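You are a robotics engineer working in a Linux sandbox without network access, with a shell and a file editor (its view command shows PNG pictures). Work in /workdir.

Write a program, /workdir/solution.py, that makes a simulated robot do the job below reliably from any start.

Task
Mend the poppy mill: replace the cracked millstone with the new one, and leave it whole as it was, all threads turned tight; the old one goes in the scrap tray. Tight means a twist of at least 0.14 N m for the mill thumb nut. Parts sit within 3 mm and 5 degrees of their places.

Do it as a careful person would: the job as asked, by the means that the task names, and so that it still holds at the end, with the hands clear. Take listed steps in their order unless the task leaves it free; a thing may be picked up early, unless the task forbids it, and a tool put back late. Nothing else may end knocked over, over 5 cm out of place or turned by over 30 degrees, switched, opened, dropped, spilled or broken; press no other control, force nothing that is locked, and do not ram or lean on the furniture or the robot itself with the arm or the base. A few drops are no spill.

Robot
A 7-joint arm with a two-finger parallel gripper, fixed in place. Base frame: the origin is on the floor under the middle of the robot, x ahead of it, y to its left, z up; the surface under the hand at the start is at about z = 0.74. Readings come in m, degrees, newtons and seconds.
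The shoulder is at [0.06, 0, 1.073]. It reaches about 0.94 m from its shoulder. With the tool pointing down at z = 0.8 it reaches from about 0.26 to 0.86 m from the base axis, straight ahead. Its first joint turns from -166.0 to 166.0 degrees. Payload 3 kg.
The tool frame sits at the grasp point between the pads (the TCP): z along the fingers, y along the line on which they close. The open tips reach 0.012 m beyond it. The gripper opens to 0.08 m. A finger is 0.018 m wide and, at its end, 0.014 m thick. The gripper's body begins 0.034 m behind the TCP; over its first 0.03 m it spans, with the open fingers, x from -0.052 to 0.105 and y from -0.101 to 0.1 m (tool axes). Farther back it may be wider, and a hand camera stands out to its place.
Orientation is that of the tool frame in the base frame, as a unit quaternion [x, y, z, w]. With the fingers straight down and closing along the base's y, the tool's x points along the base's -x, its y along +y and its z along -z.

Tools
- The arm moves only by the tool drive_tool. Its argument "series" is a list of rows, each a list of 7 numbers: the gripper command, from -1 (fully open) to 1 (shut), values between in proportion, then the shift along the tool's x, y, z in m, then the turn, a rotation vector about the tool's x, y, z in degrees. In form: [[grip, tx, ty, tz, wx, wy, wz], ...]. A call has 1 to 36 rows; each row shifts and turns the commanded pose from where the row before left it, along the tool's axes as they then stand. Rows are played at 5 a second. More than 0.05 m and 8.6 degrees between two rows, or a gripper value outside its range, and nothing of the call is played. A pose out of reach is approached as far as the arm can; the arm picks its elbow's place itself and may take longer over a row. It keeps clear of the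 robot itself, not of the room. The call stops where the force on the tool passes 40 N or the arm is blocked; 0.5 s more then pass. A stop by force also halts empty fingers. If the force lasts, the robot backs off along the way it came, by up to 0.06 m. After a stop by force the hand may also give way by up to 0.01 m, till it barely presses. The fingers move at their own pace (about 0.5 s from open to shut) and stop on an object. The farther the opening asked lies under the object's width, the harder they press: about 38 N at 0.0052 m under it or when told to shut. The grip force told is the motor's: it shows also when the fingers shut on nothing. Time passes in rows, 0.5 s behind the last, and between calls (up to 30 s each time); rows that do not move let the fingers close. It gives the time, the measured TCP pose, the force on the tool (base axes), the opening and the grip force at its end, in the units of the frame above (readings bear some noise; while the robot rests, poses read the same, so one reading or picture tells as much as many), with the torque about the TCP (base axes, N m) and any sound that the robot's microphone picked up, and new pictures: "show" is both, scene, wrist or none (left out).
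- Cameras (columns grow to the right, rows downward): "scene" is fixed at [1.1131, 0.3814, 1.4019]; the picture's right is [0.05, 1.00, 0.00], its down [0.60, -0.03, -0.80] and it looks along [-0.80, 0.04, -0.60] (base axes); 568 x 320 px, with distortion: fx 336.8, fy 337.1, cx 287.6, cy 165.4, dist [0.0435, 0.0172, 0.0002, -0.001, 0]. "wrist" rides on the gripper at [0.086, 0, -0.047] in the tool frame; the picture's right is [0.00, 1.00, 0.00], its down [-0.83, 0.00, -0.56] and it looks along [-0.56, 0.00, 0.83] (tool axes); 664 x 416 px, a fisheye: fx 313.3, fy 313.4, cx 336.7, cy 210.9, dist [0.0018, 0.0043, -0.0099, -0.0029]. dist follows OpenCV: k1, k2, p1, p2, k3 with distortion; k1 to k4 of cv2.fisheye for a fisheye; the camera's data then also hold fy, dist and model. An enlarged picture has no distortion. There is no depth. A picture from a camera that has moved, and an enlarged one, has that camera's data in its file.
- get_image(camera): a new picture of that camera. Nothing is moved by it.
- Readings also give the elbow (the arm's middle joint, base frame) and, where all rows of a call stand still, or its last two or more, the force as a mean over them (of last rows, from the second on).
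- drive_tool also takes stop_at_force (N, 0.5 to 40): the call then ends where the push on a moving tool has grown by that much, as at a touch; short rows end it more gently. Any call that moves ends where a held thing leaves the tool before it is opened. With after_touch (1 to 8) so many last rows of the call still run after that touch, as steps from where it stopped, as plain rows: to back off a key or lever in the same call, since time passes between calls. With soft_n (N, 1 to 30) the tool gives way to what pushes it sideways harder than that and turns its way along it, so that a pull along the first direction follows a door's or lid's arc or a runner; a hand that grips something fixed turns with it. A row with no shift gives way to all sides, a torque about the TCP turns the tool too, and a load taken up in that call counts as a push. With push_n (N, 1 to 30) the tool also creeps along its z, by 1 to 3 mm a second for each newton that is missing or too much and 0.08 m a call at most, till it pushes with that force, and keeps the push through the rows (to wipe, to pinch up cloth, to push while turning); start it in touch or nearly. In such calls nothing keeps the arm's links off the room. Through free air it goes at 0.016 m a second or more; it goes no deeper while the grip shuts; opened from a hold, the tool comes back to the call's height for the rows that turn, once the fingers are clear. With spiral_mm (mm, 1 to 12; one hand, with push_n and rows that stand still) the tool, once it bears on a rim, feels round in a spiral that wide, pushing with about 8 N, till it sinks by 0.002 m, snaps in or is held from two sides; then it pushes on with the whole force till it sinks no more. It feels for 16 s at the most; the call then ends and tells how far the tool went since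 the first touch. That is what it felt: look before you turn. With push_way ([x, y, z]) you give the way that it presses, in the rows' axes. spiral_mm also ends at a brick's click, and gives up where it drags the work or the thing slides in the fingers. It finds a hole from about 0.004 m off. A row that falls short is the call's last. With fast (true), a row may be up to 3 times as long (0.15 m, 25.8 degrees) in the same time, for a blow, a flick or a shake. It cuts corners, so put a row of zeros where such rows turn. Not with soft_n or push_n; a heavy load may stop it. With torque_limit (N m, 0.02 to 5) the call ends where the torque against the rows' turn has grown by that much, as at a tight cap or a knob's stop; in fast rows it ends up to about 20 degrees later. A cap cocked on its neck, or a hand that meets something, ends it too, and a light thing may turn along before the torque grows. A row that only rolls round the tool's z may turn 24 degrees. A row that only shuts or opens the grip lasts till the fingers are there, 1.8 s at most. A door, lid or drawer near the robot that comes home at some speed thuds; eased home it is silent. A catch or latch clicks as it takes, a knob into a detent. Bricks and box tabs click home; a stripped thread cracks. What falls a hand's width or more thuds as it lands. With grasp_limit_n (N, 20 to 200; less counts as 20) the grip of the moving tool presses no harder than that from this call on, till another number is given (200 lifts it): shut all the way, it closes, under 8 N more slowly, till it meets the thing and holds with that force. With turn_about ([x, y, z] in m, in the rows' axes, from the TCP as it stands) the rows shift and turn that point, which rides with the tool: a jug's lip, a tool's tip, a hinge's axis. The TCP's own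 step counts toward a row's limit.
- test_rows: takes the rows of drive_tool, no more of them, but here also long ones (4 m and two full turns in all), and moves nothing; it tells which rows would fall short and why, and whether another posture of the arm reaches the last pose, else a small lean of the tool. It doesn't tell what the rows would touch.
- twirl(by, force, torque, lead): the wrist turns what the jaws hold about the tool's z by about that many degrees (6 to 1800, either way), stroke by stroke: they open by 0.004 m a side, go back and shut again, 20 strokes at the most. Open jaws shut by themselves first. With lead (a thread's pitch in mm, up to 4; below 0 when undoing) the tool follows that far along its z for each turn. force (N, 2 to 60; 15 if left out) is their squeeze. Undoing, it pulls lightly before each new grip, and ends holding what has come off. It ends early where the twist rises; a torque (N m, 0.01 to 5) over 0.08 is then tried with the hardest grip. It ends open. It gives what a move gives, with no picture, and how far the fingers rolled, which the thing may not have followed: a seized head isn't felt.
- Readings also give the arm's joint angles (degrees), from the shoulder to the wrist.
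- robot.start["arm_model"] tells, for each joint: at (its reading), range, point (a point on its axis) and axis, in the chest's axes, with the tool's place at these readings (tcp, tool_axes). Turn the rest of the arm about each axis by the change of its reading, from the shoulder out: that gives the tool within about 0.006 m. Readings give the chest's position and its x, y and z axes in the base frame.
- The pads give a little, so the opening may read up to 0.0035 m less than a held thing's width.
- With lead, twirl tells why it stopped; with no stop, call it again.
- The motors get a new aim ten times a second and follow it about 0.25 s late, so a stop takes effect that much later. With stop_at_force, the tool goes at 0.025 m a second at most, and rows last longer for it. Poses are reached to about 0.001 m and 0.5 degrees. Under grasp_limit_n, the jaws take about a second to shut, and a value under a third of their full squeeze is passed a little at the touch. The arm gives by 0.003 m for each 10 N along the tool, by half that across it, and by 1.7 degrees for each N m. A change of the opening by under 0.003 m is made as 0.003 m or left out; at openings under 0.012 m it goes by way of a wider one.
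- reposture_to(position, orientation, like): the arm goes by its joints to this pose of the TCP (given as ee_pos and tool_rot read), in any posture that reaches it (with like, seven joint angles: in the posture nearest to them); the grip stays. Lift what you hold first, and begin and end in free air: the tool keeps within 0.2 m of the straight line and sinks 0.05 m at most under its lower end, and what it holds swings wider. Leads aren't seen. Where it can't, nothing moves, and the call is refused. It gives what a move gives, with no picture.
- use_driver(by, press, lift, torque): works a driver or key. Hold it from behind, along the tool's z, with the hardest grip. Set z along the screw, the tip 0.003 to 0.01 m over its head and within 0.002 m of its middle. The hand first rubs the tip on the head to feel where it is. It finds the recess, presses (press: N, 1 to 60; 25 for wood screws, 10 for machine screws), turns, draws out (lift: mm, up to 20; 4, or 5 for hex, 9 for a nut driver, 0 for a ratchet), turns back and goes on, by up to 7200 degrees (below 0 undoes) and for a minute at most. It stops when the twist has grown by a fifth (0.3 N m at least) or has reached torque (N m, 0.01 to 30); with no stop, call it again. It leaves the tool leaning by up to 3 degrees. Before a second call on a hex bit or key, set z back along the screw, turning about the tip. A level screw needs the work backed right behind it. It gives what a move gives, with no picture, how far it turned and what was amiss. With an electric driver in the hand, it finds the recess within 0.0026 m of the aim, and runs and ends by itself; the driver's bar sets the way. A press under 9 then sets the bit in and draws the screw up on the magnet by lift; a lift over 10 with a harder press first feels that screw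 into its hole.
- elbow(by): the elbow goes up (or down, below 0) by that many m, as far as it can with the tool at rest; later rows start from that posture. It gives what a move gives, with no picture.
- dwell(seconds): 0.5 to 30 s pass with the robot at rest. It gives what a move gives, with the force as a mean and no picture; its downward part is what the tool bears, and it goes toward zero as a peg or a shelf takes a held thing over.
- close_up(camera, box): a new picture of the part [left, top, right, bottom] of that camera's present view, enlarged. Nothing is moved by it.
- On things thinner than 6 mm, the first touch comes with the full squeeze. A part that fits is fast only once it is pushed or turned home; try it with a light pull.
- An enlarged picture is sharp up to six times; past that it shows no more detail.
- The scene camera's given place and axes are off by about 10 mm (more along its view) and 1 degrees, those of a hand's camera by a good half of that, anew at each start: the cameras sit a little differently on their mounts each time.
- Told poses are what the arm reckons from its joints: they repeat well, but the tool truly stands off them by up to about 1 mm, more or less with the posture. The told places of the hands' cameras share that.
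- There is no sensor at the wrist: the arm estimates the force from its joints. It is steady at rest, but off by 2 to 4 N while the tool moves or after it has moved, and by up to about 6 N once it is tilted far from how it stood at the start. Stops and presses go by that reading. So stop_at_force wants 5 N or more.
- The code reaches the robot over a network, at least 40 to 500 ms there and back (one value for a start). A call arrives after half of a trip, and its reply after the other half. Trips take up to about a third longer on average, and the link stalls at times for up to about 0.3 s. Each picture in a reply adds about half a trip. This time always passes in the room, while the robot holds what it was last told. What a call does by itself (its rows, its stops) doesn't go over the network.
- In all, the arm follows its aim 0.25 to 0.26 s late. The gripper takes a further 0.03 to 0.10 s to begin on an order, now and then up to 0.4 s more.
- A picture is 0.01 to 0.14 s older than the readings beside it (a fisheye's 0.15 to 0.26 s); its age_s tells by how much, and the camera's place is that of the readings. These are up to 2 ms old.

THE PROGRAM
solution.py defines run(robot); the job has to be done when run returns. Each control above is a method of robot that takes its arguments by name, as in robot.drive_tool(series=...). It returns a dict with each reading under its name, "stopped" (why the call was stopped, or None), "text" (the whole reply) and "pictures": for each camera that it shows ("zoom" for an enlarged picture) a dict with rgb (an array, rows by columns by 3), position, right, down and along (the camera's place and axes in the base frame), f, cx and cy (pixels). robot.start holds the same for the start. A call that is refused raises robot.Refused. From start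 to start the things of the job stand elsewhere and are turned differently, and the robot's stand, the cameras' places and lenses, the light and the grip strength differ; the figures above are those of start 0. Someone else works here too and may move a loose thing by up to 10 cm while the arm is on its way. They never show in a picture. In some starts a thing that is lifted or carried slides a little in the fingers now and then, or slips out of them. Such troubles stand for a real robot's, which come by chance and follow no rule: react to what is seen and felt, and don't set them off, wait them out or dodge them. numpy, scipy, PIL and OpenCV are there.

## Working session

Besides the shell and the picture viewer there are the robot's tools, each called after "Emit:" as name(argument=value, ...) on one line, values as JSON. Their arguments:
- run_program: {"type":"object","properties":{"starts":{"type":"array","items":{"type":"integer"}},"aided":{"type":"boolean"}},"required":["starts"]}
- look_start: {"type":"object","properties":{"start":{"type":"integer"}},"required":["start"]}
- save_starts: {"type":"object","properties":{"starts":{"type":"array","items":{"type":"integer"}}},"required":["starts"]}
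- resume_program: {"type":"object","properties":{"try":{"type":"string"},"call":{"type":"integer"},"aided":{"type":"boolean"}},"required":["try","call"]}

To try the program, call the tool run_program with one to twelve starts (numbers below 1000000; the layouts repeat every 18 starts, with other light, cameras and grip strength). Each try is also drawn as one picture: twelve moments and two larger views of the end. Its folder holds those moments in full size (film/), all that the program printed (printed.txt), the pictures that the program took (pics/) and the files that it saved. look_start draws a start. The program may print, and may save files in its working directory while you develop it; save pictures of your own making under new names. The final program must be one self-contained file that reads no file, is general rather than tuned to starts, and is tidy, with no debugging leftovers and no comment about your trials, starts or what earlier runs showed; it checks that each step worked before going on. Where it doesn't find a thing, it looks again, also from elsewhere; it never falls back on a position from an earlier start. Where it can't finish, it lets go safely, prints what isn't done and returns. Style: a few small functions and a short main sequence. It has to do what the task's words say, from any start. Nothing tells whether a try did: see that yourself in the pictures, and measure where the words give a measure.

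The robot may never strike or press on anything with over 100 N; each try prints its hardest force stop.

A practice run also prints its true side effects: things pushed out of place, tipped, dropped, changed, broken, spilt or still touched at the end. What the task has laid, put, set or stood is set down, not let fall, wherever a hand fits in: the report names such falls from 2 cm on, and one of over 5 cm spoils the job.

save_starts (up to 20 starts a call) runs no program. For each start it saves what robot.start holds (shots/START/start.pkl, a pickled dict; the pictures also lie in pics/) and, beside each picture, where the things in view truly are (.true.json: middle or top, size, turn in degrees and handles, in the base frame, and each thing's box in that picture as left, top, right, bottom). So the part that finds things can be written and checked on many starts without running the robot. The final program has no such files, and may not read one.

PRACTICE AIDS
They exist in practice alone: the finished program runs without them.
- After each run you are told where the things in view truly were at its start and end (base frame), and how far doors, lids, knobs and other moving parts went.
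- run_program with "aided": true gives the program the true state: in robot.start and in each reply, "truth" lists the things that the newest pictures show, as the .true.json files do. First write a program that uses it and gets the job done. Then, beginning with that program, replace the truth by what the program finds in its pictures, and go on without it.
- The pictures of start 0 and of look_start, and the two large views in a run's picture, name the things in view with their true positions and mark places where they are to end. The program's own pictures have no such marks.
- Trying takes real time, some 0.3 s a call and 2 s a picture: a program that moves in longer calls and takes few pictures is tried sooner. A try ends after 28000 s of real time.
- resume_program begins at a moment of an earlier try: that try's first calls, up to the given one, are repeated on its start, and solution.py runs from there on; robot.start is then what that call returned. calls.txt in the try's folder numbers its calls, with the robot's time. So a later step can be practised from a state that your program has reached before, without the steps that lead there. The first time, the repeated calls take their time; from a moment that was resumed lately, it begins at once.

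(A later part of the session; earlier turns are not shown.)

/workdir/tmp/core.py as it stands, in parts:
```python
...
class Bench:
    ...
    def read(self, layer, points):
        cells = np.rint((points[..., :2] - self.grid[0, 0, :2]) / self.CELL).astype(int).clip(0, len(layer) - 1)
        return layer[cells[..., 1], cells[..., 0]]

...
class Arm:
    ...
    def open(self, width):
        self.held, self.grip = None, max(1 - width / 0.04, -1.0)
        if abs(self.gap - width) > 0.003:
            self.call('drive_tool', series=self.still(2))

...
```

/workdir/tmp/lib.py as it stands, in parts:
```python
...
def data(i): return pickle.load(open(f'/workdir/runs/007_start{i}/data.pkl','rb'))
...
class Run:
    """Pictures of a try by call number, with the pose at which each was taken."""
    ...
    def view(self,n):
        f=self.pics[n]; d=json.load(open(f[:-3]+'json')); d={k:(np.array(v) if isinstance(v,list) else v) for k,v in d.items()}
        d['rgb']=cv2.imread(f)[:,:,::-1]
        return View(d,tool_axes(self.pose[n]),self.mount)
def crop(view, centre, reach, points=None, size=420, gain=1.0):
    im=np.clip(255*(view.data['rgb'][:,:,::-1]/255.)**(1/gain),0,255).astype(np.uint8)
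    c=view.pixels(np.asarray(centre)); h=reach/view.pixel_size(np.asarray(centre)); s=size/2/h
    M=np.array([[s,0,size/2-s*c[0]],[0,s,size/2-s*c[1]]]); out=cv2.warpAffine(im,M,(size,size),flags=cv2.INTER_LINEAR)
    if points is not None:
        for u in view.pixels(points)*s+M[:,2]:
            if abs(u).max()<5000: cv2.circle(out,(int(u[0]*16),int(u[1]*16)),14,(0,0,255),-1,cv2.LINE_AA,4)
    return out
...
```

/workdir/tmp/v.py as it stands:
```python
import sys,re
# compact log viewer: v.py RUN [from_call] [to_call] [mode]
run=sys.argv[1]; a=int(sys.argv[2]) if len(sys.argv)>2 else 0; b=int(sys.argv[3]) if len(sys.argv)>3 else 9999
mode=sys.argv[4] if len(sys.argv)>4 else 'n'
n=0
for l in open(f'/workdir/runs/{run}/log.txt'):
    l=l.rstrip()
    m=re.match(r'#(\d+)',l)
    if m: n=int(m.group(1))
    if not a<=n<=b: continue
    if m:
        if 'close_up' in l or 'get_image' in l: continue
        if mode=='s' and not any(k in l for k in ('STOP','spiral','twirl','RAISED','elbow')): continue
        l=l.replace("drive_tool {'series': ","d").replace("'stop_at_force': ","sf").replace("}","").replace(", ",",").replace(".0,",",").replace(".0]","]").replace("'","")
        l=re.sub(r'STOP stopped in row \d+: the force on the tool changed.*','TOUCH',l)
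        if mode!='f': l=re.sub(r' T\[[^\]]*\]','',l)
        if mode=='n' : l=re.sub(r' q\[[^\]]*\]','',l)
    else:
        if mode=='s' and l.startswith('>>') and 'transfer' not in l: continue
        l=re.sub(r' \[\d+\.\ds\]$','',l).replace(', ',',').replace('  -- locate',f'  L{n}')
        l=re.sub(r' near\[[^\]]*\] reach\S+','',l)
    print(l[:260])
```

```bash
cd /workdir && cat src/g_job.py src/z_dev.py tmp/lib.py
```

```text
# ---------------------------------------------------------------- the job

def grip_pose(part, foot, heading):
    return np.array([*(foot + part.hold * UP), heading, part.lean])


def lookout(direction, reach):
    """A pose high over the table, from which the hand's camera sees much of it."""
    return np.array([*(SHOULDER + reach * level(direction))[:2], TABLE + 0.48, direction + 180, 15])


class Job:
    def __init__(self, robot):
        self.arm, self.bench, self.knob_home = Arm(robot), None, None
        self.in_hand, self.knob_in_hand = None, 0.0

    # -- finding things

    def go_round(self, pose):
        """Goes to a pose in free air, turning the wrist the way that its joint allows."""
        here = self.arm.pose
        turns = np.round((here[3] - bearing(here) - 225) / 360) - np.round((pose[3] - bearing(pose) - 225) / 360)
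        self.arm.go(pose + [0, 0, 0, 360 * turns, 0])

    def find_mill(self):
        start = bearing(self.arm.pose)
        for aside, reach in ((0, 0.4), (0, 0.5), (-35, 0.35), (35, 0.35), (-70, 0.35), (70, 0.35)):
            self.go_round(lookout(start + aside, reach))
            below = np.array([*self.arm.pose[:2], TABLE])
            for seen in self.arm.scan(rings_of(WHOLE_MILL), below, 0.7, rise=0.015, tilt=1.5, least=0.3):
                return seen.foot
        raise Trouble('the mill is not found')

    def lookouts(self, mill):
        """Goes to the lookouts beside and before the mill, one after the other."""
        first = 24 if bearing(self.arm.pose) > bearing(mill) else -24
        for aside in (first, -first, 0):
            self.go_round(lookout(bearing(mill) + aside, min(apart(mill, SHOULDER) - 0.14, 0.6)))
            yield

    def survey(self):
        """Finds the mill, learns how the camera sits, and maps the table."""
        arm = self.arm
        arm.open(0.08)
        mill = self.find_mill()
        overviews = [arm.picture() for _ in self.lookouts(mill)]
        mill, views = self.find_mill(), []
        for turn, lean, height in ((180, 0, 0.26), (100, 0, 0.21), (200, 0, 0.21), (290, 0, 0.21), (290, 45, 0.23)):
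            self.go_round(np.array([*mill[:2], TABLE + height, bearing(mill) + turn, lean]))
            arm.call('dwell', seconds=0.5)
            views.append(arm.close_up(np.array([*mill[:2], TABLE + 0.08]), 0.095))
        mill, arm.mount[:] = calibrate(views, rings_of(WHOLE_MILL), mill)
        bench = Bench(mill, overviews)
        bench.knob = self.knob_home = crank_heading(views, bench.feet[CRANK], np.arange(0, 360, 2.0))
        bench.scrap = find_scrap_tray(overviews, bench.wood, mill, 0.65)
        if bench.scrap is None:
            raise Trouble('the scrap tray is not found')
        grid, score = ring_map(overviews[-1], NEW_STONE.rings[:2], mill + TRAY_FLOOR * UP, 0.65, 0.003)
        bench.feet[NEW_STONE] = peaks(grid, score * (apart(grid, mill) > 0.1), 1)[0]
        self.bench = bench

    def see_mill(self, without=None):
        """Looks where the mill stands now; tells whether it was seen."""
        bench, rings = self.bench, rings_of([part for part in self.bench.stack if part is not without])
        seen = self.arm.sight(rings, bench.mill) or next(self.arm.scan(rings, bench.mill, 0.15), None)
        if seen:
            bench.move_mill(seen.foot)
        return bool(seen)

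    def see_part(self, part, reach):
        """Looks for a part at its last place and within reach of it; tells whether it was seen."""
        arm, bench = self.arm, self.bench
        if part in bench.stack:
            outer = [ring for ring in part.rings if ring[0] > 0.006 or part is NUT]
            seen = self.see_mill(without=part) and arm.sight(outer, bench.feet[part], 0.001, 0.012, 5)
            if seen:
                bench.feet[part] = np.array([*bench.mill[:2], seen.foot[2]])
        else:
            near = np.array([*bench.feet[part][:2], TABLE + TRAY_FLOOR / 2])
            seen = arm.sight(part.rings, near, rise=0.003) or next(
                (seen for seen in arm.scan(part.rings, near, reach, rise=0.003) if not self.taken(seen.foot, part)), None)
            if seen:
                bench.feet[part] = seen.foot
        if seen and part is CRANK:
            foot = bench.feet[CRANK]
            headings = bench.knob + np.arange(-20, 21, 2.0) * (1 if part in bench.stack else 9)
            bench.knob = crank_heading([arm.close_up(foot + 0.02 * UP, 0.085)], foot, headings)
        return bool(seen)

    def taken(self, foot, part):
        """Whether another part is known to lie there."""
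        return any(apart(foot, place) < 0.03 for other, place in self.bench.feet.items() if other is not part)

    def search(self, part):
        """Looks for a part from farther off."""
        self.rest()
        if not self.see_part(part, 0.3) and not any(self.see_part(part, 0.7) for _ in self.lookouts(self.bench.mill)):
            raise Trouble(f'the {part.name} is not found')

    def see_held(self, part):
        """Measures how the part sits in the fingers: its foot and its axis, in the tool's axes."""
        arm = self.arm
        seen = arm.sight(part.rings, arm.pose[:3] - part.hold * UP, 0.01, 0.008, 5)
        if not seen:
            raise Trouble(f'the {part.name} is not seen in the fingers')
        self.in_hand = arm.tool.T @ (seen.foot - arm.pose[:3]), arm.tool.T @ seen.axis

    # -- choosing routes

    def ranked(self, options):
        """The routes of the options (cost, poses) that can be driven from here, the best first."""
        routes = np.array([[self.arm.pose, *poses] for _, poses in options])
        costs = self.arm.body.costs(self.arm.joints, routes, self.bench) + [cost for cost, _ in options]
        if not np.isfinite(costs).any():
            raise Trouble('the arm has no free way there')
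        return [routes[k, 1:] for k in np.argsort(costs) if np.isfinite(costs[k])]

    def ways_to_part(self, part):
        """Options of up, across, hovering, gripping and lifting."""
        here, foot = self.arm.pose, self.bench.feet[part]
        if part is CRANK:
            best, offs = self.bench.knob + 180, (-HUB_FLATS, HUB_FLATS)
        elif part is NUT and part in self.bench.stack:
            best, offs = bearing(foot) + 150, np.arange(-40, 41, 20)
        else:
            best, offs = here[3], np.arange(-180, 180, 12)
        hover = CARRY + part.hold if part in self.bench.stack else foot[2] + part.hold + 0.06
        options = []
        for off in offs:
            for heading in here[3] + wrapped(best + off - here[3]) + np.array([-360, 0, 360]):
                if abs(heading - here[3]) < 330:
                    grip = grip_pose(part, foot, heading)
                    poses = [at_height(here, max(here[2], TRAVEL)), at_height(grip, TRAVEL), at_height(grip, hover),
                             grip, at_height(grip, CARRY + part.hold)]
                    options.append((0, poses))
        return options

    def ways_to_goal(self, part, goal, heading, knob):
        """Options of a halt to look from, hovering and setting down, for a part held at this heading."""
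        bench, turns, asides = self.bench, np.arange(-160, 161, 20), [None]
        if goal == 'table':
            spots = bench.free_spots(0.58 if part.lean else 0.48)
        elif goal == 'scrap':
            spots = [(bench.scrap - short * level(bearing(bench.scrap)), 50 * short) for short in (0, 0.018)]
        else:
            spots = [(bench.mill + part.seat * UP, 0)]
            if part is CRANK:
                turns = wrapped(self.knob_home - knob) + np.array([-360, 0, 360])
            elif part.lean:
                asides = [-65, 65]
        options = []
        for spot, cost in spots:
            for turn in turns:
                down, extra = grip_pose(part, spot, heading + turn), 0
                if part is CRANK and goal == 'table':
                    extra = bench.crowding(spot + KNOB_REACH * level(knob + turn)) / 2
                elif part is NUT and goal == 'mill':
                    extra = (wrapped(down[3] - bearing(spot) - 290) / 90) ** 2
                over = at_height(down, CARRY + part.hold)
                for aside in asides:
                    halt = over if aside is None else over - [*(0.14 * level(down[3] + aside)), 0, 0]
                    options.append((cost + extra, [halt, over, down]))
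        return options

    def rest(self):
        """Goes up, and over the mill with the hand upright and the elbow high."""
        arm, mill = self.arm, self.bench.mill
        spot = SHOULDER + min(apart(mill, SHOULDER), 0.6) * level(bearing(mill))
        up = at_height(arm.pose, max(arm.pose[2], TRAVEL))
        options = [(0, [up, np.array([*spot[:2], TABLE + 0.28, arm.pose[3] + turn, 0])]) for turn in range(-180, 181, 20)]
        arm.go(*self.ranked(options)[0])
        if abs(arm.joints[2]) > 10:
            arm.call('elbow', by=0.2)

    # -- handling parts

    def reach_for(self, part, goal):
        """Brings the open fingers round the part, at a heading that also suits its goal."""
        arm, bench = self.arm, self.bench
        for _ in range(4):
            route = self.ranked([(cost, [*way, *poses]) for way in self.ranked(self.ways_to_part(part))[:6]
                                 for cost, poses in self.ways_to_goal(part, goal, way[-1][3], bench.knob)])[0]
            arm.open(part.width + 0.022)
            arm.go(*route[:3])
            knob = bench.knob
            if not self.see_part(part, 0.16):
                self.search(part)
            elif apart(bench.feet[part], route[3]) < 0.015 and abs(wrapped(bench.knob - knob)) < 6:
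                grip = grip_pose(part, bench.feet[part], route[3][3])
                arm.settle(at_height(grip, route[2][2]))
                if arm.feel(grip, 10) and arm.pose[2] > grip[2] + 0.003:
                    raise Trouble(f'the fingers met something above the {part.name}')
                return arm.settle(grip)
        raise Trouble(f'the {part.name} is not where it was seen')

    def unscrew(self):
        for _ in range(6):
            if 'come off' in self.arm.call('twirl', by=-900, force=20, lead=-PITCH_MM):
                return
            self.arm.call('elbow', by=0.2)
        raise Trouble('the thumb nut does not come off')

    def pick(self, part, goal):
        arm, bench = self.arm, self.bench
        self.reach_for(part, goal)
        arm.shut(part)
        self.knob_in_hand = bench.knob - arm.pose[3]
        up = at_height(arm.pose, CARRY + part.hold)
        del bench.feet[part]
        if part in bench.stack:
            if part is NUT:
                self.unscrew()
                arm.shut(part)
            bench.stack.remove(part)
            up[3] = arm.pose[3]
            if arm.feel(up, 20):
                raise Trouble(f'the {part.name} sticks on the spindle')
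        arm.go(up)

    def pose_for_held(self, foot, heading):
        """The pose at which the held part stands upright with its foot there."""
        offset, axis = self.in_hand
        pose = np.array([0, 0, 0, heading, np.degrees(np.arctan2(axis[0], -axis[2]))])
        pose[:3] = foot - tool_axes(pose) @ offset
        return pose

    def held_foot(self):
        return self.arm.pose[:3] + self.arm.tool @ self.in_hand[0]

    def carry(self, part, goal):
        """Brings the held part to the halt before its goal; returns the rest of the route."""
        arm = self.arm
        route = self.ranked(self.ways_to_goal(part, goal, arm.pose[3], arm.pose[3] + self.knob_in_hand))[0]
        arm.go(route[0])
        return route[1:]

    def let_go(self, part):
        """Opens the fingers and rises till the part can be seen."""
        arm, bench = self.arm, self.bench
        bench.feet[part] = self.held_foot()
        if part is CRANK:
            bench.knob = arm.pose[3] + self.knob_in_hand
        arm.open(part.width + 0.022)
        up = at_height(arm.pose, CARRY + part.hold if part in bench.stack else arm.pose[2] + 0.06)
        if arm.feel(up, 15):
            raise Trouble(f'the hand is caught on the {part.name}')

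    def set_down(self, part, goal):
        """Stands the held part on a free spot of the table, or in the scrap tray."""
        arm, bench = self.arm, self.bench
        for _ in range(3):
            over, down = self.carry(part, goal)
            arm.go(at_height(down, down[2] + 0.055))
            if goal == 'table':
                break
            was, bench.scrap = bench.scrap, self.see_scrap()
            if apart(was, bench.scrap) < 0.015:
                break
            arm.go(over)
        self.see_held(part)
        foot = down[:3] - part.hold * UP
        pose = self.pose_for_held(foot, down[3])
        arm.settle(at_height(pose, arm.pose[2]))
        for force in (6, 9):
            arm.feel(at_height(pose, pose[2] - 0.01), force)
            if self.held_foot()[2] < foot[2] + 0.004:
                break
        else:
            raise Trouble(f'the {part.name} met something on its way down')
        self.let_go(part)
        if not self.see_part(part, 0.16):
            raise Trouble(f'the {part.name} is not seen where it was set down')

    def see_scrap(self):
        middle = find_scrap_tray([self.arm.picture()], self.bench.wood, self.bench.scrap, 0.14)
        if middle is None:
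            raise Trouble('the scrap tray is not seen')
        return middle

    def put_on(self, part):
        """Threads the held part on the spindle and guides it down to its seat, the nut to its thread."""
        arm, bench = self.arm, self.bench
        over, _ = self.carry(part, 'mill')
        if not self.see_mill():
            raise Trouble('the mill is not seen')
        arm.go(np.array([*bench.mill[:2], *over[2:]]))
        self.see_held(part)
        tip = bench.mill + BASE.height * UP
        seat = bench.mill[2] + part.seat + THREAD * (part is NUT)
        arm.settle(self.pose_for_held(tip + 0.003 * UP, over[3]))
        for force in (8, 12, 16):
            arm.feel(at_height(arm.pose, arm.pose[2] + seat - 0.006 - self.held_foot()[2]), force)
            if self.held_foot()[2] < seat + 0.002:
                break
            arm.search_hole()
        if abs(self.held_foot()[2] - seat) > 0.004:
            raise Trouble(f'the {part.name} does not go on the spindle')
        bench.stack.append(part)
        if part is NUT:
            self.screw_on()
        self.let_go(part)
        if not self.see_part(part, 0) or abs(bench.feet[part][2] - bench.mill[2] - part.seat) > 0.002:
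            raise Trouble(f'the {part.name} is not on its seat')

    def screw_on(self):
        self.arm.held = None
        for _ in range(6):
            if self.arm.call('twirl', by=900, force=20, lead=PITCH_MM, torque=TIGHT_NM):
                return
            self.arm.call('elbow', by=0.2)
        raise Trouble('the thumb nut does not come tight')

    def transfer(self, part, goal):
        arm, bench = self.arm, self.bench
        for _ in range(3):
            try:
                if not arm.held:
                    self.rest()
                    self.pick(part, goal)
                return self.put_on(part) if goal == 'mill' else self.set_down(part, goal)
            except Slipped as slip:
                bench.feet[part] = np.array([*slip.place[:2], TABLE])
                arm.open(0.08)
                self.search(part)
            except Trouble:
                arm.feel(at_height(arm.pose, max(arm.pose[2], CARRY + part.hold)), 20)
        raise Trouble(f'the {part.name} is not in its place')


STEPS = ((NUT, 'table'), (CRANK, 'table'), (CUP, 'table'), (OLD_STONE, 'scrap'),
         (NEW_STONE, 'mill'), (CUP, 'mill'), (CRANK, 'mill'), (NUT, 'mill'))


def run(robot):
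    job = Job(robot)
    job.survey()
    for part, goal in STEPS:
        job.transfer(part, goal)
    job.rest()


# ================================================================ DEV ONLY
import time as _time, traceback as _tb, pickle as _pk
_LOG = open('log.txt', 'w')
_N = [0]
_TRUTH = {}


def _log(*a):
    _LOG.write(' '.join(str(x) for x in a) + '\n'); _LOG.flush()


def _f(v, n=4):
    return np.round(np.asarray(v, float), n).tolist()


class _Proxy:
    def __init__(self, robot):
        self._r, self.start, self.Refused = robot, robot.start, robot.Refused

    def __getattr__(self, name):
        fn = getattr(self._r, name)

        def call(**kw):
            _N[0] += 1
            brief = {k: (len(v) if k == 'series' else (_f(v, 2) if isinstance(v, list) else v)) for k, v in kw.items()}
            try:
                r = fn(**kw)
            except Exception as e:
                _log(f'#{_N[0]} {name} {brief} RAISED {e}')
                raise
            if 'ee_pos' in r and name not in ('get_image', 'close_up'):
                t = Rotation.from_quat(r['tool_rot']).as_matrix()
                h = np.degrees(np.arctan2(t[0, 1], -t[1, 1]))
                l = np.degrees(np.arctan2(t[:, 2] @ level(h), -t[2, 2]))
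                _log(f"#{_N[0]} t{r.get('clock')} {name} {brief} p{_f(r['ee_pos'])} h{h:.1f} l{l:.1f} gap{r['finger_gap']} F{_f(r['wrist_force'],1)} T{_f(r['wrist_torque'],2)} q{_f(r['joint angles'],0)}", ('STOP ' + r['stopped']) if r.get('stopped') else '')
                if name == 'twirl' or 'spiral_mm' in kw or 'sound' in r['text'] or 'heard' in r['text'] or 'torque_limit' in kw:
                    _log('   TEXT', ' | '.join(l for l in r['text'].splitlines() if not l.startswith(('clock','ee_pos','tool_rot','wrist_','finger_gap','joint','elbow','chest')))[:700], r.get('sound', ''))
            else:
                _log(f'#{_N[0]} {name} {brief}')
            if r.get('truth'):
                _TRUTH['now'] = r['truth']
            return r
        return call


def _wrap(owner, name, show):
    fn = owner[name] if isinstance(owner, dict) else getattr(owner, name)

    def wrapped_fn(*a, **k):
        t0 = _time.process_time()
        try:
            out = fn(*a, **k)
        except Exception as e:
            _log(f'  !! {name} raised {type(e).__name__}: {e}')
            raise
        s = show(out, *a, **k)
        if s:
            _log(f'  -- {name} {s} [{_time.process_time() - t0:.1f}s]')
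        return out
    if isinstance(owner, dict):
        owner[name] = wrapped_fn
    else:
        setattr(owner, name, wrapped_fn)


def _dump(job, name):
    names = {p: p.name for p in (OLD_STONE, NEW_STONE, CUP, CRANK, NUT)}
    b = dict(job.bench.__dict__)
    b['stack'] = [names[p] for p in b['stack']]
    b['feet'] = {names[p]: v for p, v in b['feet'].items()}
    st = job.arm.robot.start
    start = {k: v for k, v in st.items() if k != 'pictures'}
    start['pictures'] = {'wrist': st['pictures']['wrist']}
    _pk.dump(dict(bench=b, start=start, mount=job.arm.mount, grip=job.arm.grip, heading=job.arm.pose[3],
                  job={k: v for k, v in job.__dict__.items() if k not in ('arm', 'bench')}), open(name, 'wb'))


def _load(robot, name):
    d = _pk.load(open(name, 'rb'))
    parts = {p.name: p for p in (OLD_STONE, NEW_STONE, CUP, CRANK, NUT)}
    now, robot.start = robot.start, d['start']
    job = Job(robot)
    job.__dict__.update(d['job'])
    job.bench = Bench.__new__(Bench)
    job.bench.__dict__.update(d['bench'])
    job.bench.stack = [parts[p] for p in job.bench.stack]
    job.bench.feet = {parts[p]: v for p, v in job.bench.feet.items()}
    job.arm.mount[:], job.arm.grip = d['mount'], d['grip']
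    job.arm.note(robot.dwell(seconds=0.5), d['heading'])
    return job


def _enter(owner, name):
    fn = getattr(owner, name)

    def wrapped_fn(self, *a, **k):
        _log(f'>> {name}', *[getattr(x, 'name', x) for x in a])
        if name == 'transfer':
            _dump(self, f'state_{_N[0]}.pkl')
        return fn(self, *a, **k)
    setattr(owner, name, wrapped_fn)


_wrap(globals(), 'locate', lambda o, view, rings, centre, reach, *a, **k: f'n{len(rings)} r{max(rings)[0]} near{_f(centre)} reach{reach} -> {_f(o.foot)} ax{_f(np.degrees(o.axis[:2]),1)} share {o.share:.2f}')
_wrap(globals(), 'calibrate', lambda o, *a: f'{_f(o[0])} mount {_f(o[1])}')
_wrap(globals(), 'crank_heading', lambda o, *a: f'{o}')
_wrap(globals(), 'find_scrap_tray', lambda o, *a: f'{None if o is None else _f(o)}')
for _m in DEV_ENTER:
    if hasattr(Job, _m):
        _enter(Job, _m)
_run = run
_ROBOT = [None]
_init = Trouble.__init__


def _trouble(self, *a):
    _init(self, *a)
    _log('  !! TROUBLE', a)
    if isinstance(self, Slipped):
        for cam in ('scene', 'wrist'):
            r = _ROBOT[0].get_image(camera=cam)
            for t in r.get('truth') or []:
                _log('     truth', {k: v for k, v in t.items() if k not in ('box', 'size')})


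Trouble.__init__ = _trouble


def run(robot):
    try:
        _ROBOT[0] = _Proxy(robot)
        _run(_ROBOT[0])
    except Exception:
        _log(_tb.format_exc())
        print('EXC', _tb.format_exc().strip().splitlines()[-1])
    _log('END')
import sys, glob, pickle, time
exec(''.join(open(f).read() for f in sorted(glob.glob('/workdir/src/[a-y]_*.py'))))
np.set_printoptions(precision=2, suppress=True, linewidth=200)
def data(i): return pickle.load(open(f'/workdir/runs/007_start{i}/data.pkl','rb'))
def truths(D): return {t['name']:t for n in ('o0','o1','o2','o3') for t in D[n]['truth']}
def draw(view, points, mount=None, size=480):
    im = view.data['rgb'][:,:,::-1].copy()
    for u in view.pixels(points, mount):
        if abs(u).max()<5000: cv2.circle(im,(int(u[0]*16),int(u[1]*16)),20,(0,0,255),-1,cv2.LINE_AA,4)
    c=np.zeros((size,size,3),np.uint8); s=size/max(im.shape[:2]); im=cv2.resize(im,None,fx=s,fy=s,interpolation=cv2.INTER_AREA); c[:im.shape[0],:im.shape[1]]=im[:size,:size]; return c
def sheet(ims, cols):
    ims=list(ims)
    while len(ims)%cols: ims.append(np.zeros_like(ims[0]))
    cv2.imwrite('/workdir/tmp/a.png',np.vstack([np.hstack(ims[i:i+cols]) for i in range(0,len(ims),cols)]))
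import json, re, os
class Run:
    """Pictures of a try by call number, with the pose at which each was taken."""
    def __init__(self, name):
        self.dir=f'/workdir/runs/{name}'
        files=sorted(f for f in glob.glob(self.dir+'/pics/*.png') if not os.path.basename(f).startswith('000'))
        self.pics={}; self.pose={}; self.loc={}; pose=None; k=0; n=0; self.mount=np.zeros(6); self.gap={}; gap=None
        for l in open(self.dir+'/log.txt'):
            m=re.match(r'#(\d+)',l)
            if m:
                n=int(m.group(1))
                p=re.search(r' p\[([^\]]*)\] h(\S+) l(\S+) gap(\S+)',l)
                if p: pose=np.array([*map(float,p.group(1).split(',')),float(p.group(2)),float(p.group(3))]); gap=float(p.group(4))
                elif ('close_up' in l or 'get_image' in l) and k<len(files): self.pics[n]=files[k]; k+=1
                self.pose[n]=pose; self.gap[n]=gap
            elif '-- calibrate' in l:
                a=re.findall(r'\[([^\]]*)\]',l); self.mill=np.array(eval(a[0])); self.mount=np.array(eval(a[1]))
            elif '-- locate' in l:
                a=re.findall(r'\[([^\]]*)\]',l)
                self.loc.setdefault(n,[]).append(dict(n=int(re.search(r' n(\d+)',l).group(1)),r=float(re.search(r' r([\d.]+)',l).group(1)),near=np.array(eval(a[0])),foot=np.array(eval(a[1])),share=float(re.search(r'share (\S+)',l).group(1)),reach=float(re.search(r'reach(\S+)',l).group(1))))
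    def view(self,n):
        f=self.pics[n]; d=json.load(open(f[:-3]+'json')); d={k:(np.array(v) if isinstance(v,list) else v) for k,v in d.items()}
        d['rgb']=cv2.imread(f)[:,:,::-1]
        return View(d,tool_axes(self.pose[n]),self.mount)
def crop(view, centre, reach, points=None, size=420, gain=1.0):
    im=np.clip(255*(view.data['rgb'][:,:,::-1]/255.)**(1/gain),0,255).astype(np.uint8)
    c=view.pixels(np.asarray(centre)); h=reach/view.pixel_size(np.asarray(centre)); s=size/2/h
    M=np.array([[s,0,size/2-s*c[0]],[0,s,size/2-s*c[1]]]); out=cv2.warpAffine(im,M,(size,size),flags=cv2.INTER_LINEAR)
    if points is not None:
        for u in view.pixels(points)*s+M[:,2]:
            if abs(u).max()<5000: cv2.circle(out,(int(u[0]*16),int(u[1]*16)),14,(0,0,255),-1,cv2.LINE_AA,4)
    return out
def load_state(run, n):
    d=pickle.load(open(f'/workdir/runs/{run}/state_{n}.pkl','rb'))
    parts={p.name:p for p in (OLD_STONE,NEW_STONE,CUP,CRANK,NUT)}
    b=Bench.__new__(Bench); b.__dict__.update(d['bench']); b.stack=[parts[p] for p in b.stack]; b.feet={parts[p]:v for p,v in b.feet.items()}
    return b, Body(d['start']), d
```

```bash
cd /workdir && ls runs | tr '\n' ' '; ls runs/011_start6 runs/011_start6/pics | head -80; python tmp/v.py 011_start6 185 215 s
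```

```text
002_start0 003_start0 004_start0 005_start0 006_start10 007_start0 007_start1 007_start10 007_start11 007_start2 007_start3 007_start4 007_start5 007_start6 007_start7 007_start8 007_start9 008_start0 009_start0 009_start1 010_start2 010_start3 010_start4 010_start5 011_start6 011_start7 011_start8 011_start9 012_start8 013_start8 runs/011_start6:
calls.txt
film
film.png
log.txt
pics
printed.txt
solution.py
state_108.pkl
state_135.pkl
state_159.pkl
state_184.pkl
state_27.pkl
state_53.pkl
state_80.pkl

runs/011_start6/pics:
000_scene.json
000_scene.png
000_wrist.json
000_wrist.png
002_wrist.json
002_wrist.png
003_zoom.json
003_zoom.png
006_wrist.json
006_wrist.png
008_wrist.json
008_wrist.png
010_wrist.json
010_wrist.png
013_wrist.json
013_wrist.png
014_zoom.json
014_zoom.png
017_zoom.json
017_zoom.png
021_zoom.json
021_zoom.png
025_zoom.json
025_zoom.png
028_zoom.json
028_zoom.png
032_zoom.json
032_zoom.png
039_zoom.json
039_zoom.png
040_zoom.json
040_zoom.png
059_zoom.json
059_zoom.png
065_zoom.json
065_zoom.png
073_zoom.json
073_zoom.png
074_zoom.json
074_zoom.png
075_zoom.json
075_zoom.png
087_zoom.json
087_zoom.png
094_zoom.json
094_zoom.png
095_zoom.json
095_zoom.png
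102_zoom.json
102_zoom.png
103_zoom.json
103_zoom.png
118_zoom.json
118_zoom.png
125_zoom.json
125_zoom.png
133_zoom.json
133_zoom.png
134_zoom.json
134_zoom.png
145_wrist.json
145_wrist.png
146_zoom.json
#187 t513.9 elbow {by: 0.2 p[0.2062,0.5073,1.0203] h157.4 l0.1 gap0.0742 F[-0.2,-2.3,0.1] q[127,-0,-53,127,-0,53,97]
  L191 n4 r0.012 -> [-0.069,0.3917,0.7401] ax[0.0,0.0] share 0.85
  -- crank_heading -9.429555129435544
#196 t528.3 d10 p[-0.069,0.3912,0.854] h-166.8 l0.0 gap0.0 F[-1.1,-1.1,-1.3] q[137,4,-28,154,4,23,92] STOP stopped in row 5: the held thing left the tool; the commanded pose is now the measured one
  !! TROUBLE ('the crank slipped out of the fingers',)
     truth {'name': 'poppy mill','centre': [0.206,0.507,0.82],'yaw': 10.0,'tilt': 0,'foot_top_z': [0.74,0.901]}
     truth {'name': 'new millstone','centre': [0.206,0.507,0.815],'yaw': 16.0,'tilt': 0,'foot_top_z': [0.794,0.836]}
     truth {'name': 'brass seed cup','centre': [0.207,0.507,0.853],'yaw': -35.0,'tilt': 0,'foot_top_z': [0.836,0.87]}
     truth {'name': 'mill crank','centre': [-0.054,0.418,0.752],'yaw': -11.0,'tilt': 88,'foot_top_z': [0.737,0.766]}
     truth {'name': 'mill thumb nut','centre': [0.345,0.388,0.748],'yaw': -31.0,'tilt': 0,'foot_top_z': [0.74,0.756]}
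     truth {'name': 'cracked millstone','centre': [0.49,0.503,0.765],'yaw': 4.0,'tilt': 0,'foot_top_z': [0.744,0.786]}
     truth {'name': 'scrap','top': [0.494,0.502,0.744],'yaw': -21.0}
     truth {'name': 'small wooden tray','centre': [-0.015,0.537,0.746],'yaw': 19.0,'tilt': 0,'foot_top_z': [0.74,0.752]}
     truth {'name': 'poppy mill','centre': [0.206,0.507,0.82],'yaw': 10.0,'tilt': 0,'foot_top_z': [0.74,0.901]}
     truth {'name': 'new millstone','centre': [0.206,0.507,0.815],'yaw': 16.0,'tilt': 0,'foot_top_z': [0.794,0.836]}
     truth {'name': 'brass seed cup','centre': [0.207,0.507,0.853],'yaw': -35.0,'tilt': 0,'foot_top_z': [0.836,0.87]}
     truth {'name': 'mill crank','centre': [-0.054,0.418,0.752],'yaw': -11.0,'tilt': 87,'foot_top_z': [0.737,0.767]}
     truth {'name': 'mill thumb nut','centre': [0.345,0.388,0.748],'yaw': -31.0,'tilt': 0,'foot_top_z': [0.74,0.756]}
     truth {'name': 'cracked millstone','centre': [0.49,0.503,0.765],'yaw': 4.0,'tilt': 0,'foot_top_z': [0.744,0.786]}
     truth {'name': 'scrap','top': [0.494,0.502,0.744],'yaw': -21.0}
     truth {'name': 'small wooden tray','centre': [-0.015,0.537,0.746],'yaw': 19.0,'tilt': 0,'foot_top_z': [0.74,0.752]}
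#202 t535.0 elbow {by: 0.2 p[0.2064,0.5073,1.0209] h-166.8 l0.0 gap0.0799 F[-0.9,-1.6,0.4] q[120,-0,-46,126,-0,54,61]
  L203 n4 r0.012 -> [-0.069,0.3912,0.742] ax[0.0,0.0] share 0.00
  L205 n4 r0.012 -> [0.2363,0.5159,0.7393] ax[0.0,0.0] share 0.20
  L206 n4 r0.012 -> [0.1333,0.276,0.7444] ax[-0.0,0.0] share 0.16
  L207 n4 r0.012 -> [0.1785,0.5146,0.7419] ax[0.0,-0.0] share 0.08
  L208 n4 r0.012 -> [0.2252,0.5621,0.7419] ax[0.0,-0.0] share 0.06
  L210 n4 r0.012 -> [-0.0733,0.4023,0.7458] ax[0.0,0.0] share 0.14
  L212 n4 r0.012 -> [0.3444,0.3876,0.7432] ax[0.0,0.0] share 0.26
  L213 n4 r0.012 -> [0.1935,0.8228,0.7426] ax[0.0,0.0] share 0.37
  L214 n4 r0.012 -> [0.1887,0.5784,0.7435] ax[-0.0,0.0] share 0.49
  !! TROUBLE ('the arm of the crank is not seen',)
  !! crank_heading raised Trouble: the arm of the crank is not seen
Traceback (most recent call last):
  File "solution.py",line 907,in transfer
    self.pick(part,goal)
    ~~~~~~~~~^^^^^^^^^^^^
  File "solution.py",line 1031,in wrapped_fn
    return fn(self,*a,**k)
  File "solution.py",line 806,in pick
    arm.go(up)
    ~~~~~~^^^^
  File "solution.py",line 528,in go
    stopped = self.drive(goal,0.025 if self.held else 0.04)
  File "solution.py",line 514,in drive
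    self.check_hold()
    ~~~~~~~~~~~~~~~^^
  File "solution.py",line 522,in check_hold
    raise Slipped(part,self.pose[:3])
<run_path>.Slipped: the crank slipped out of the fingers

During handling of the above exception,another exception occurred:

Traceback (most recent call last):
  File "solution.py",line 1063,in run
    _run(_ROBOT[0])
    ~~~~^^^^^^^^^^^
  File "solution.py",line 926,in run
    job.transfer(part,goal)
    ~~~~~~~~~~~~^^^^^^^^^^^^
  File "solution.py",line 1031,in wrapped_fn
    return fn(self,*a,**k)
  File "solution.py",line 912,in transfer
    self.search(part)
    ~~~~~~~~~~~^^^^^^
  File "solution.py",line 1031,in wrapped_fn
    return fn(self,*a,**k)
  File "solution.py",line 685,in search
    if not self.see_part(part,0.3) and not any(self.see_part(part,0.7) for _ in self.lookouts(self.bench.mill)):
                                            ~~~^^^^^^^^^^^^^^^^^^^^^^^^^^^^^^^^^^^^^^^^^^^^^^^^^^^^^^^^^^^^^^^^^^
  File "solution.py",line 685,in <genexpr>
    if not self.see_part(part,0.3) and not any(self.see_part(part,0.7) for _ in self.lookouts(self.bench.mill)):
                                                ~~~~~~~~~~~~~^^^^^^^^^^^
  File "solution.py",line 675,in see_part
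    bench.knob = crank_heading([arm.close_up(foot + 0.02 * UP,0.085)],foot,headings)
                 ~~~~~~~~~~~~~^^^^^^^^^^^^^^^^^^^^^^^^^^^^^^^^^^^^^^^^^^^^^^^^^^^^^^^^^
  File "solution.py",line 983,in wrapped_fn
    out = fn(*a,**k)
  File "solution.py",line 280,in crank_heading
    raise Trouble('the arm of the crank is not seen')
<run_path>.Trouble: the arm of the crank is not seen

END
```

View /workdir/start0/pics/000_scene.png

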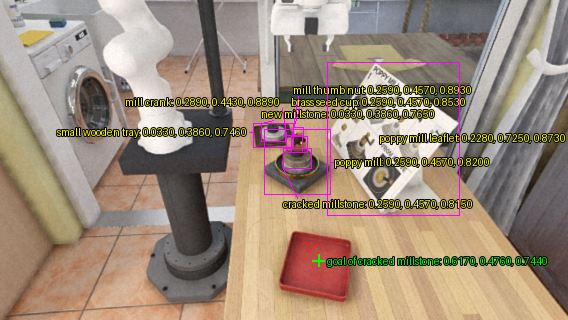

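```bash
cd /workdir && cat > tmp/t30.py <<'E'
exec(open('/workdir/tmp/lib.py').read())
r=Run('011_start6')
ims=[]
for n in (198,204):
    v=r.view(n); ims.append(cv2.resize(v.data['rgb'][:,:,::-1],(664,416)))
v=r.view(198); c=np.array([-0.054,0.418,0.752])
ims.append(cv2.resize(crop(v,c,0.08,size=416),(416,416)))
v=r.view(191); ims.append(cv2.resize(v.data['rgb'][:,:,::-1],(416,416)))
top=np.hstack(ims[:2]); bot=np.hstack(ims[2:]+[np.zeros((416,top.shape[1]-832,3),np.uint8)])
cv2.imwrite('tmp/a.png',np.vstack([top,bot]))
E
python tmp/t30.py
```

```text
(no output)
```

View /workdir/tmp/a.png

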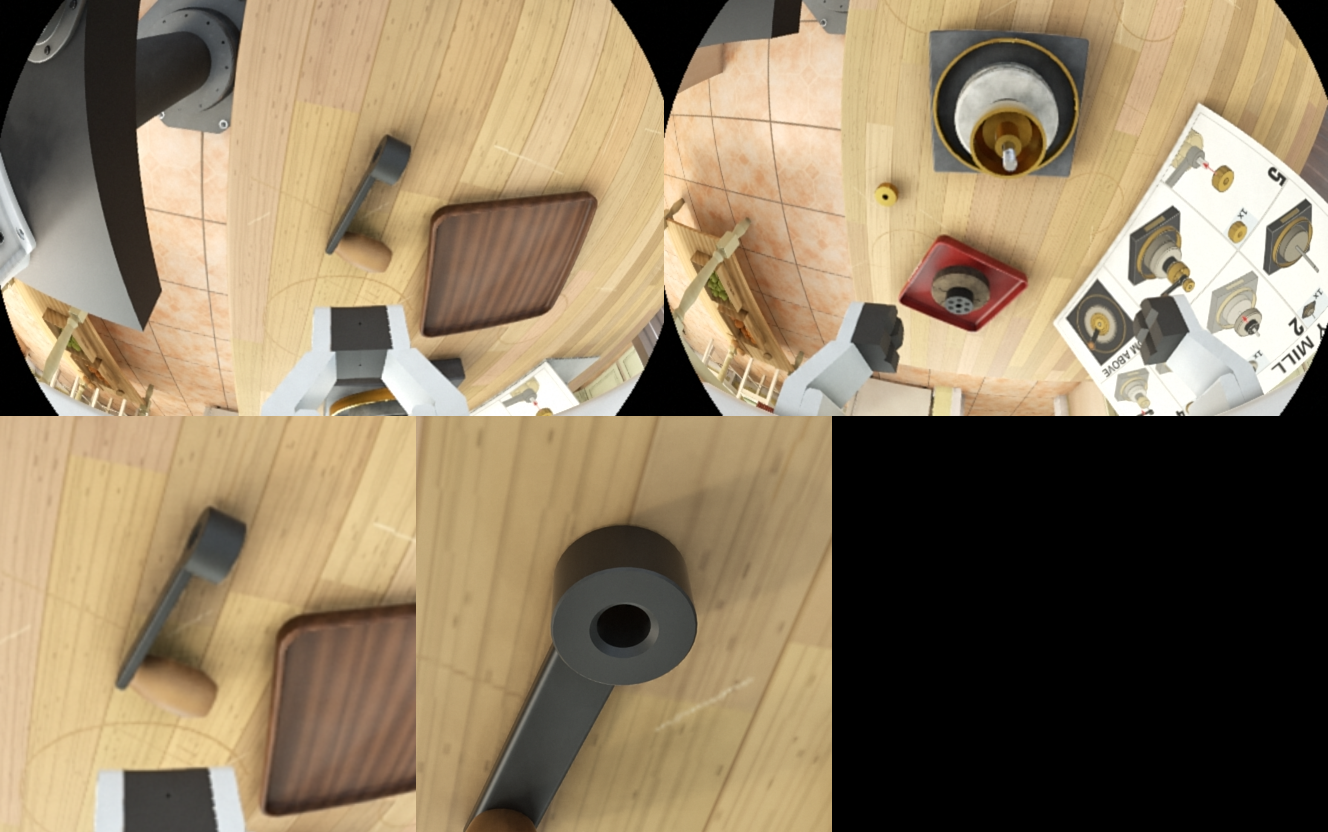

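```bash
cd /workdir && cat tmp/x1.py; grep -v 'close_up\|locate' runs/012_start8/log.txt | cut -c1-420 | grep -i 'twirl\|TEXT\|heading\|truth\|nut' | head -40; echo ------; grep -v 'close_up\|locate' runs/013_start8/log.txt | cut -c1-420 | grep -i 'twirl\|TEXT\|heading\|truth\|nut' | head -40
```

```text
def _truth(robot, tag):
    r = robot.get_image(camera='scene')
    _log(tag, [(t['name'], t['yaw'], t.get('tilt'), t.get('foot_top_z')) for t in r['truth'] if 'crank' in t['name'] or 'nut' in t['name'] or t['name'] == 'poppy mill'])


def _run(robot):
    job = _load(robot, STATE)
    arm, bench = job.arm, job.bench
    bench.stack.append(NUT); bench.feet[NUT] = bench.mill + NUT.seat * UP
    g = grip_pose(NUT, bench.feet[NUT], arm.pose[3])
    arm.open(0.05)
    arm.go(at_height(g, 0.96)); arm.feel(g, 10)
    _truth(robot, 'T0')
    for tq in (0.14, 0.2, 0.2, 0.25, 0.3, 0.35, 0.4, 0.5, 0.6, 0.8, 1.0):
        arm.call('twirl', by=90, force=20, lead=PITCH_MM, torque=tq)
        _truth(robot, f'T{tq}')
STATE='/workdir/runs/011_start8/state_207.pkl'
T0 [('poppy mill', -40.0, 0, [0.353, 0.493, 0.82]), ('mill crank', -27.0, 2, [0.382, 0.479, 0.889]), ('mill thumb nut', 38.0, 0, [0.353, 0.493, 0.893])]
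  -- crank_heading 333.11348465624144 [0.1s]
T1 [('poppy mill', -40.0, 0, [0.353, 0.493, 0.82]), ('mill crank', -28.0, 2, [0.381, 0.478, 0.889]), ('mill thumb nut', 38.0, 0, [0.353, 0.493, 0.893])]
T2 [('poppy mill', -40.0, 0, [0.353, 0.493, 0.82]), ('mill crank', -20.0, 3, [0.383, 0.482, 0.889]), ('mill thumb nut', 38.0, 0, [0.353, 0.493, 0.893])]
T3 [('poppy mill', -40.0, 0, [0.353, 0.493, 0.82]), ('mill crank', -20.0, 3, [0.383, 0.482, 0.889]), ('mill thumb nut', 38.0, 0, [0.353, 0.493, 0.893])]
------
T0 [('poppy mill', -40.0, 0, [0.74, 0.901]), ('mill crank', -27.0, 2, [0.867, 0.911]), ('mill thumb nut', 38.0, 0, [0.885, 0.901])]
#5 t823.6 twirl {'by': 90, 'force': 20, 'lead': 1.25, 'torque': 0.14} p[0.3527, 0.4934, 0.8993] h-98.8 l-0.2 gap0.0448 F[-0.4, 0.5, -1.2] T[-0.08, 0.03, -0.02] q[56.0, 18.0, 3.0, 122.0, -1.0, 40.0, -21.0] STOP the twist at the wrist rose to the torque asked for
   TEXT mean force: [-0.38, 0.47, -1.28] | finger_force: 0.0 | fingers rolled: 2.0 | strokes: 2 | stopped: the twist at the wrist rose to the torque asked for 
T0.14 [('poppy mill', -40.0, 0, [0.74, 0.901]), ('mill crank', -27.0, 2, [0.867, 0.911]), ('mill thumb nut', 36.0, 0, [0.885, 0.901])]
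#7 t835.8 twirl {'by': 90, 'force': 20, 'lead': 1.25, 'torque': 0.2} p[0.3526, 0.4933, 0.8993] h-102.2 l-0.2 gap0.0448 F[-0.1, 0.7, -0.6] T[-0.08, 0.1, -0.08] q[56.0, 18.0, 3.0, 122.0, -1.0, 40.0, -18.0] STOP the twist at the wrist rose to the torque asked for
   TEXT mean force: [-0.08, 0.58, -0.51] | finger_force: 0.0 | fingers rolled: 2.0 | strokes: 2 | stopped: the twist at the wrist rose to the torque asked for 
T0.2 [('poppy mill', -40.0, 0, [0.74, 0.901]), ('mill crank', -27.0, 2, [0.867, 0.911]), ('mill thumb nut', 33.0, 0, [0.885, 0.901])]
#9 t847.8 twirl {'by': 90, 'force': 20, 'lead': 1.25, 'torque': 0.2} p[0.3527, 0.4936, 0.8993] h-102.2 l-0.2 gap0.0448 F[-1.3, -0.1, -1.2] T[0.0, -0.15, -0.12] q[56.0, 18.0, 4.0, 122.0, -2.0, 40.0, -17.0] STOP the twist at the wrist rose to the torque asked for
   TEXT mean force: [-1.25, -0.17, -1.1] | finger_force: 0.0 | fingers rolled: 0.0 | strokes: 2 | stopped: the twist at the wrist rose to the torque asked for 
T0.2 [('poppy mill', -40.0, 0, [0.74, 0.901]), ('mill crank', -27.0, 2, [0.867, 0.911]), ('mill thumb nut', 33.0, 0, [0.885, 0.901])]
#11 t860.1 twirl {'by': 90, 'force': 20, 'lead': 1.25, 'torque': 0.25} p[0.3528, 0.4942, 0.8994] h-103.3 l-0.3 gap0.045 F[0.5, 0.1, -1.8] T[-0.03, 0.13, -0.12] q[55.0, 18.0, 4.0, 122.0, -2.0, 40.0, -16.0] STOP the twist at the wrist rose to the torque asked for
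   TEXT mean force: [0.66, 0.13, -1.85] | finger_force: 0.0 | fingers rolled: 0.0 | strokes: 2 | stopped: the twist at the wrist rose to the torque asked for 
T0.25 [('poppy mill', -40.0, 0, [0.74, 0.901]), ('mill crank', -27.0, 2, [0.867, 0.911]), ('mill thumb nut', 33.0, 0, [0.885, 0.901])]
#13 t874.1 twirl {'by': 90, 'force': 20, 'lead': 1.25, 'torque': 0.3} p[0.3534, 0.4937, 0.899] h-135.7 l-0.4 gap0.0451 F[-0.4, 1.1, -2.5] T[-0.09, -0.12, 0.07] q[59.0, 18.0, 0.0, 122.0, -0.0, 39.0, 15.0] STOP the twist at the wrist rose to the torque asked for
   TEXT mean force: [-0.38, 1.03, -2.44] | finger_force: 0.0 | fingers rolled: 29.0 | strokes: 2 | stopped: the twist at the wrist rose to the torque asked for 
T0.3 [('poppy mill', -40.0, 0, [0.74, 0.901]), ('mill crank', -27.0, 2, [0.867, 0.911]), ('mill thumb nut', 33.0, 0, [0.885, 0.901])]
#15 t883.7 twirl {'by': 90, 'force': 20, 'lead': 1.25, 'torque': 0.35} p[0.3533, 0.4924, 0.8989] h134.4 l0.1 gap0.045 F[0.2, 2.3, -0.3] T[-0.17, 0.02, -0.05] q[60.0, 18.0, -1.0, 123.0, 1.0, 39.0, 104.0] 
   TEXT mean force: [-0.07, 1.31, -0.85] | finger_force: 0.0 | fingers rolled: 90.0 | strokes: 2 
T0.35 [('poppy mill', -40.0, 0, [0.74, 0.901]), ('mill crank', -27.0, 2, [0.867, 0.911]), ('mill thumb nut', 33.0, 0, [0.885, 0.901])]
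#17 t907.0 twirl {'by': 90, 'force': 20, 'lead': 1.25, 'torque': 0.4} p[0.3523, 0.4932, 0.8994] h164.9 l0.1 gap0.045 F[0.0, 0.1, -1.8] T[-0.01, 0.11, 0.01] q[54.0, 18.0, 5.0, 122.0, -2.0, 39.0, 76.0] 
   TEXT mean force: [-0.34, 0.28, -1.83] | finger_force: 0.1 | fingers rolled: 90.0 | strokes: 2 
T0.4 [('poppy mill', -40.0, 0, [0.74, 0.901]), ('mill crank', -28.0, 2, [0.867, 0.911]), ('mill thumb nut', 33.0, 0, [0.885, 0.901])]
#19 t922.3 twirl {'by': 90, 'force': 20, 'lead': 1.25, 'torque': 0.5} p[0.3528, 0.493, 0.8998] h135.4 l0.4 gap0.045 F[-0.9, -0.2, -1.4] T[0.0, 0.01, -0.05] q[57.0, 18.0, 2.0, 122.0, -0.0, 40.0, 104.0] 
   TEXT mean force: [-0.65, -0.54, -1.5] | finger_force: 0.1 | fingers rolled: 90.0 | strokes: 2 
T0.5 [('poppy mill', -40.0, 0, [0.74, 0.901]), ('mill crank', -28.0, 2, [0.867, 0.911]), ('mill thumb nut', 33.0, 0, [0.885, 0.901])]
#21 t946.1 twirl {'by': 90, 'force': 20, 'lead': 1.25, 'torque': 0.6} p[0.3531, 0.493, 0.9002] h166.1 l-0.2 gap0.0448 F[-1.7, 1.1, -2.1] T[-0.03, -0.09, -0.05] q[52.0, 18.0, 7.0, 122.0, -4.0, 40.0, 76.0] 
   TEXT mean force: [-1.73, 1.23, -1.94] | finger_force: 0.1 | fingers rolled: 90.0 | strokes: 2 
T0.6 [('poppy mill', -40.0, 0, [0.74, 0.901]), ('mill crank', -28.0, 2, [0.867, 0.911]), ('mill thumb nut', 33.0, 0, [0.885, 0.901])]
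#23 t960.2 twirl {'by': 90, 'force': 20, 'lead': 1.25, 'torque': 0.8} p[0.3529, 0.4925, 0.8999] h137.0 l-0.2 gap0.0448 F[0.5, -0.6, -2.0] T[0.02, 0.2, 0.12] q[55.0, 18.0, 4.0, 122.0, -2.0, 40.0, 104.0] 
   TEXT mean force: [0.43, -0.69, -1.99] | finger_force: 0.0 | fingers rolled: 90.0 | strokes: 2 
T0.8 [('poppy mill', -40.0, 0, [0.74, 0.901]), ('mill crank', -28.0, 2, [0.867, 0.911]), ('mill thumb nut', 33.0, 0, [0.885, 0.901])]
#25 t980.9 twirl {'by': 90, 'force': 20, 'lead': 1.25, 'torque': 1.0} p[0.353, 0.4929, 0.9004] h167.6 l-0.3 gap0.0448 F[-0.7, 1.2, -1.3] T[-0.18, -0.14, -0.03] q[50.0, 18.0, 9.0, 122.0, -5.0, 40.0, 75.0] 
   TEXT mean force: [-1.04, 1.27, -1.42] | finger_force: 0.0 | fingers rolled: 90.0 | strokes: 2 
T1.0 [('poppy mill', -40.0, 0, [0.74, 0.901]), ('mill crank', -28.0, 2, [0.867, 0.911]), ('mill thumb nut', 33.0, 0, [0.885, 0.901])]
```

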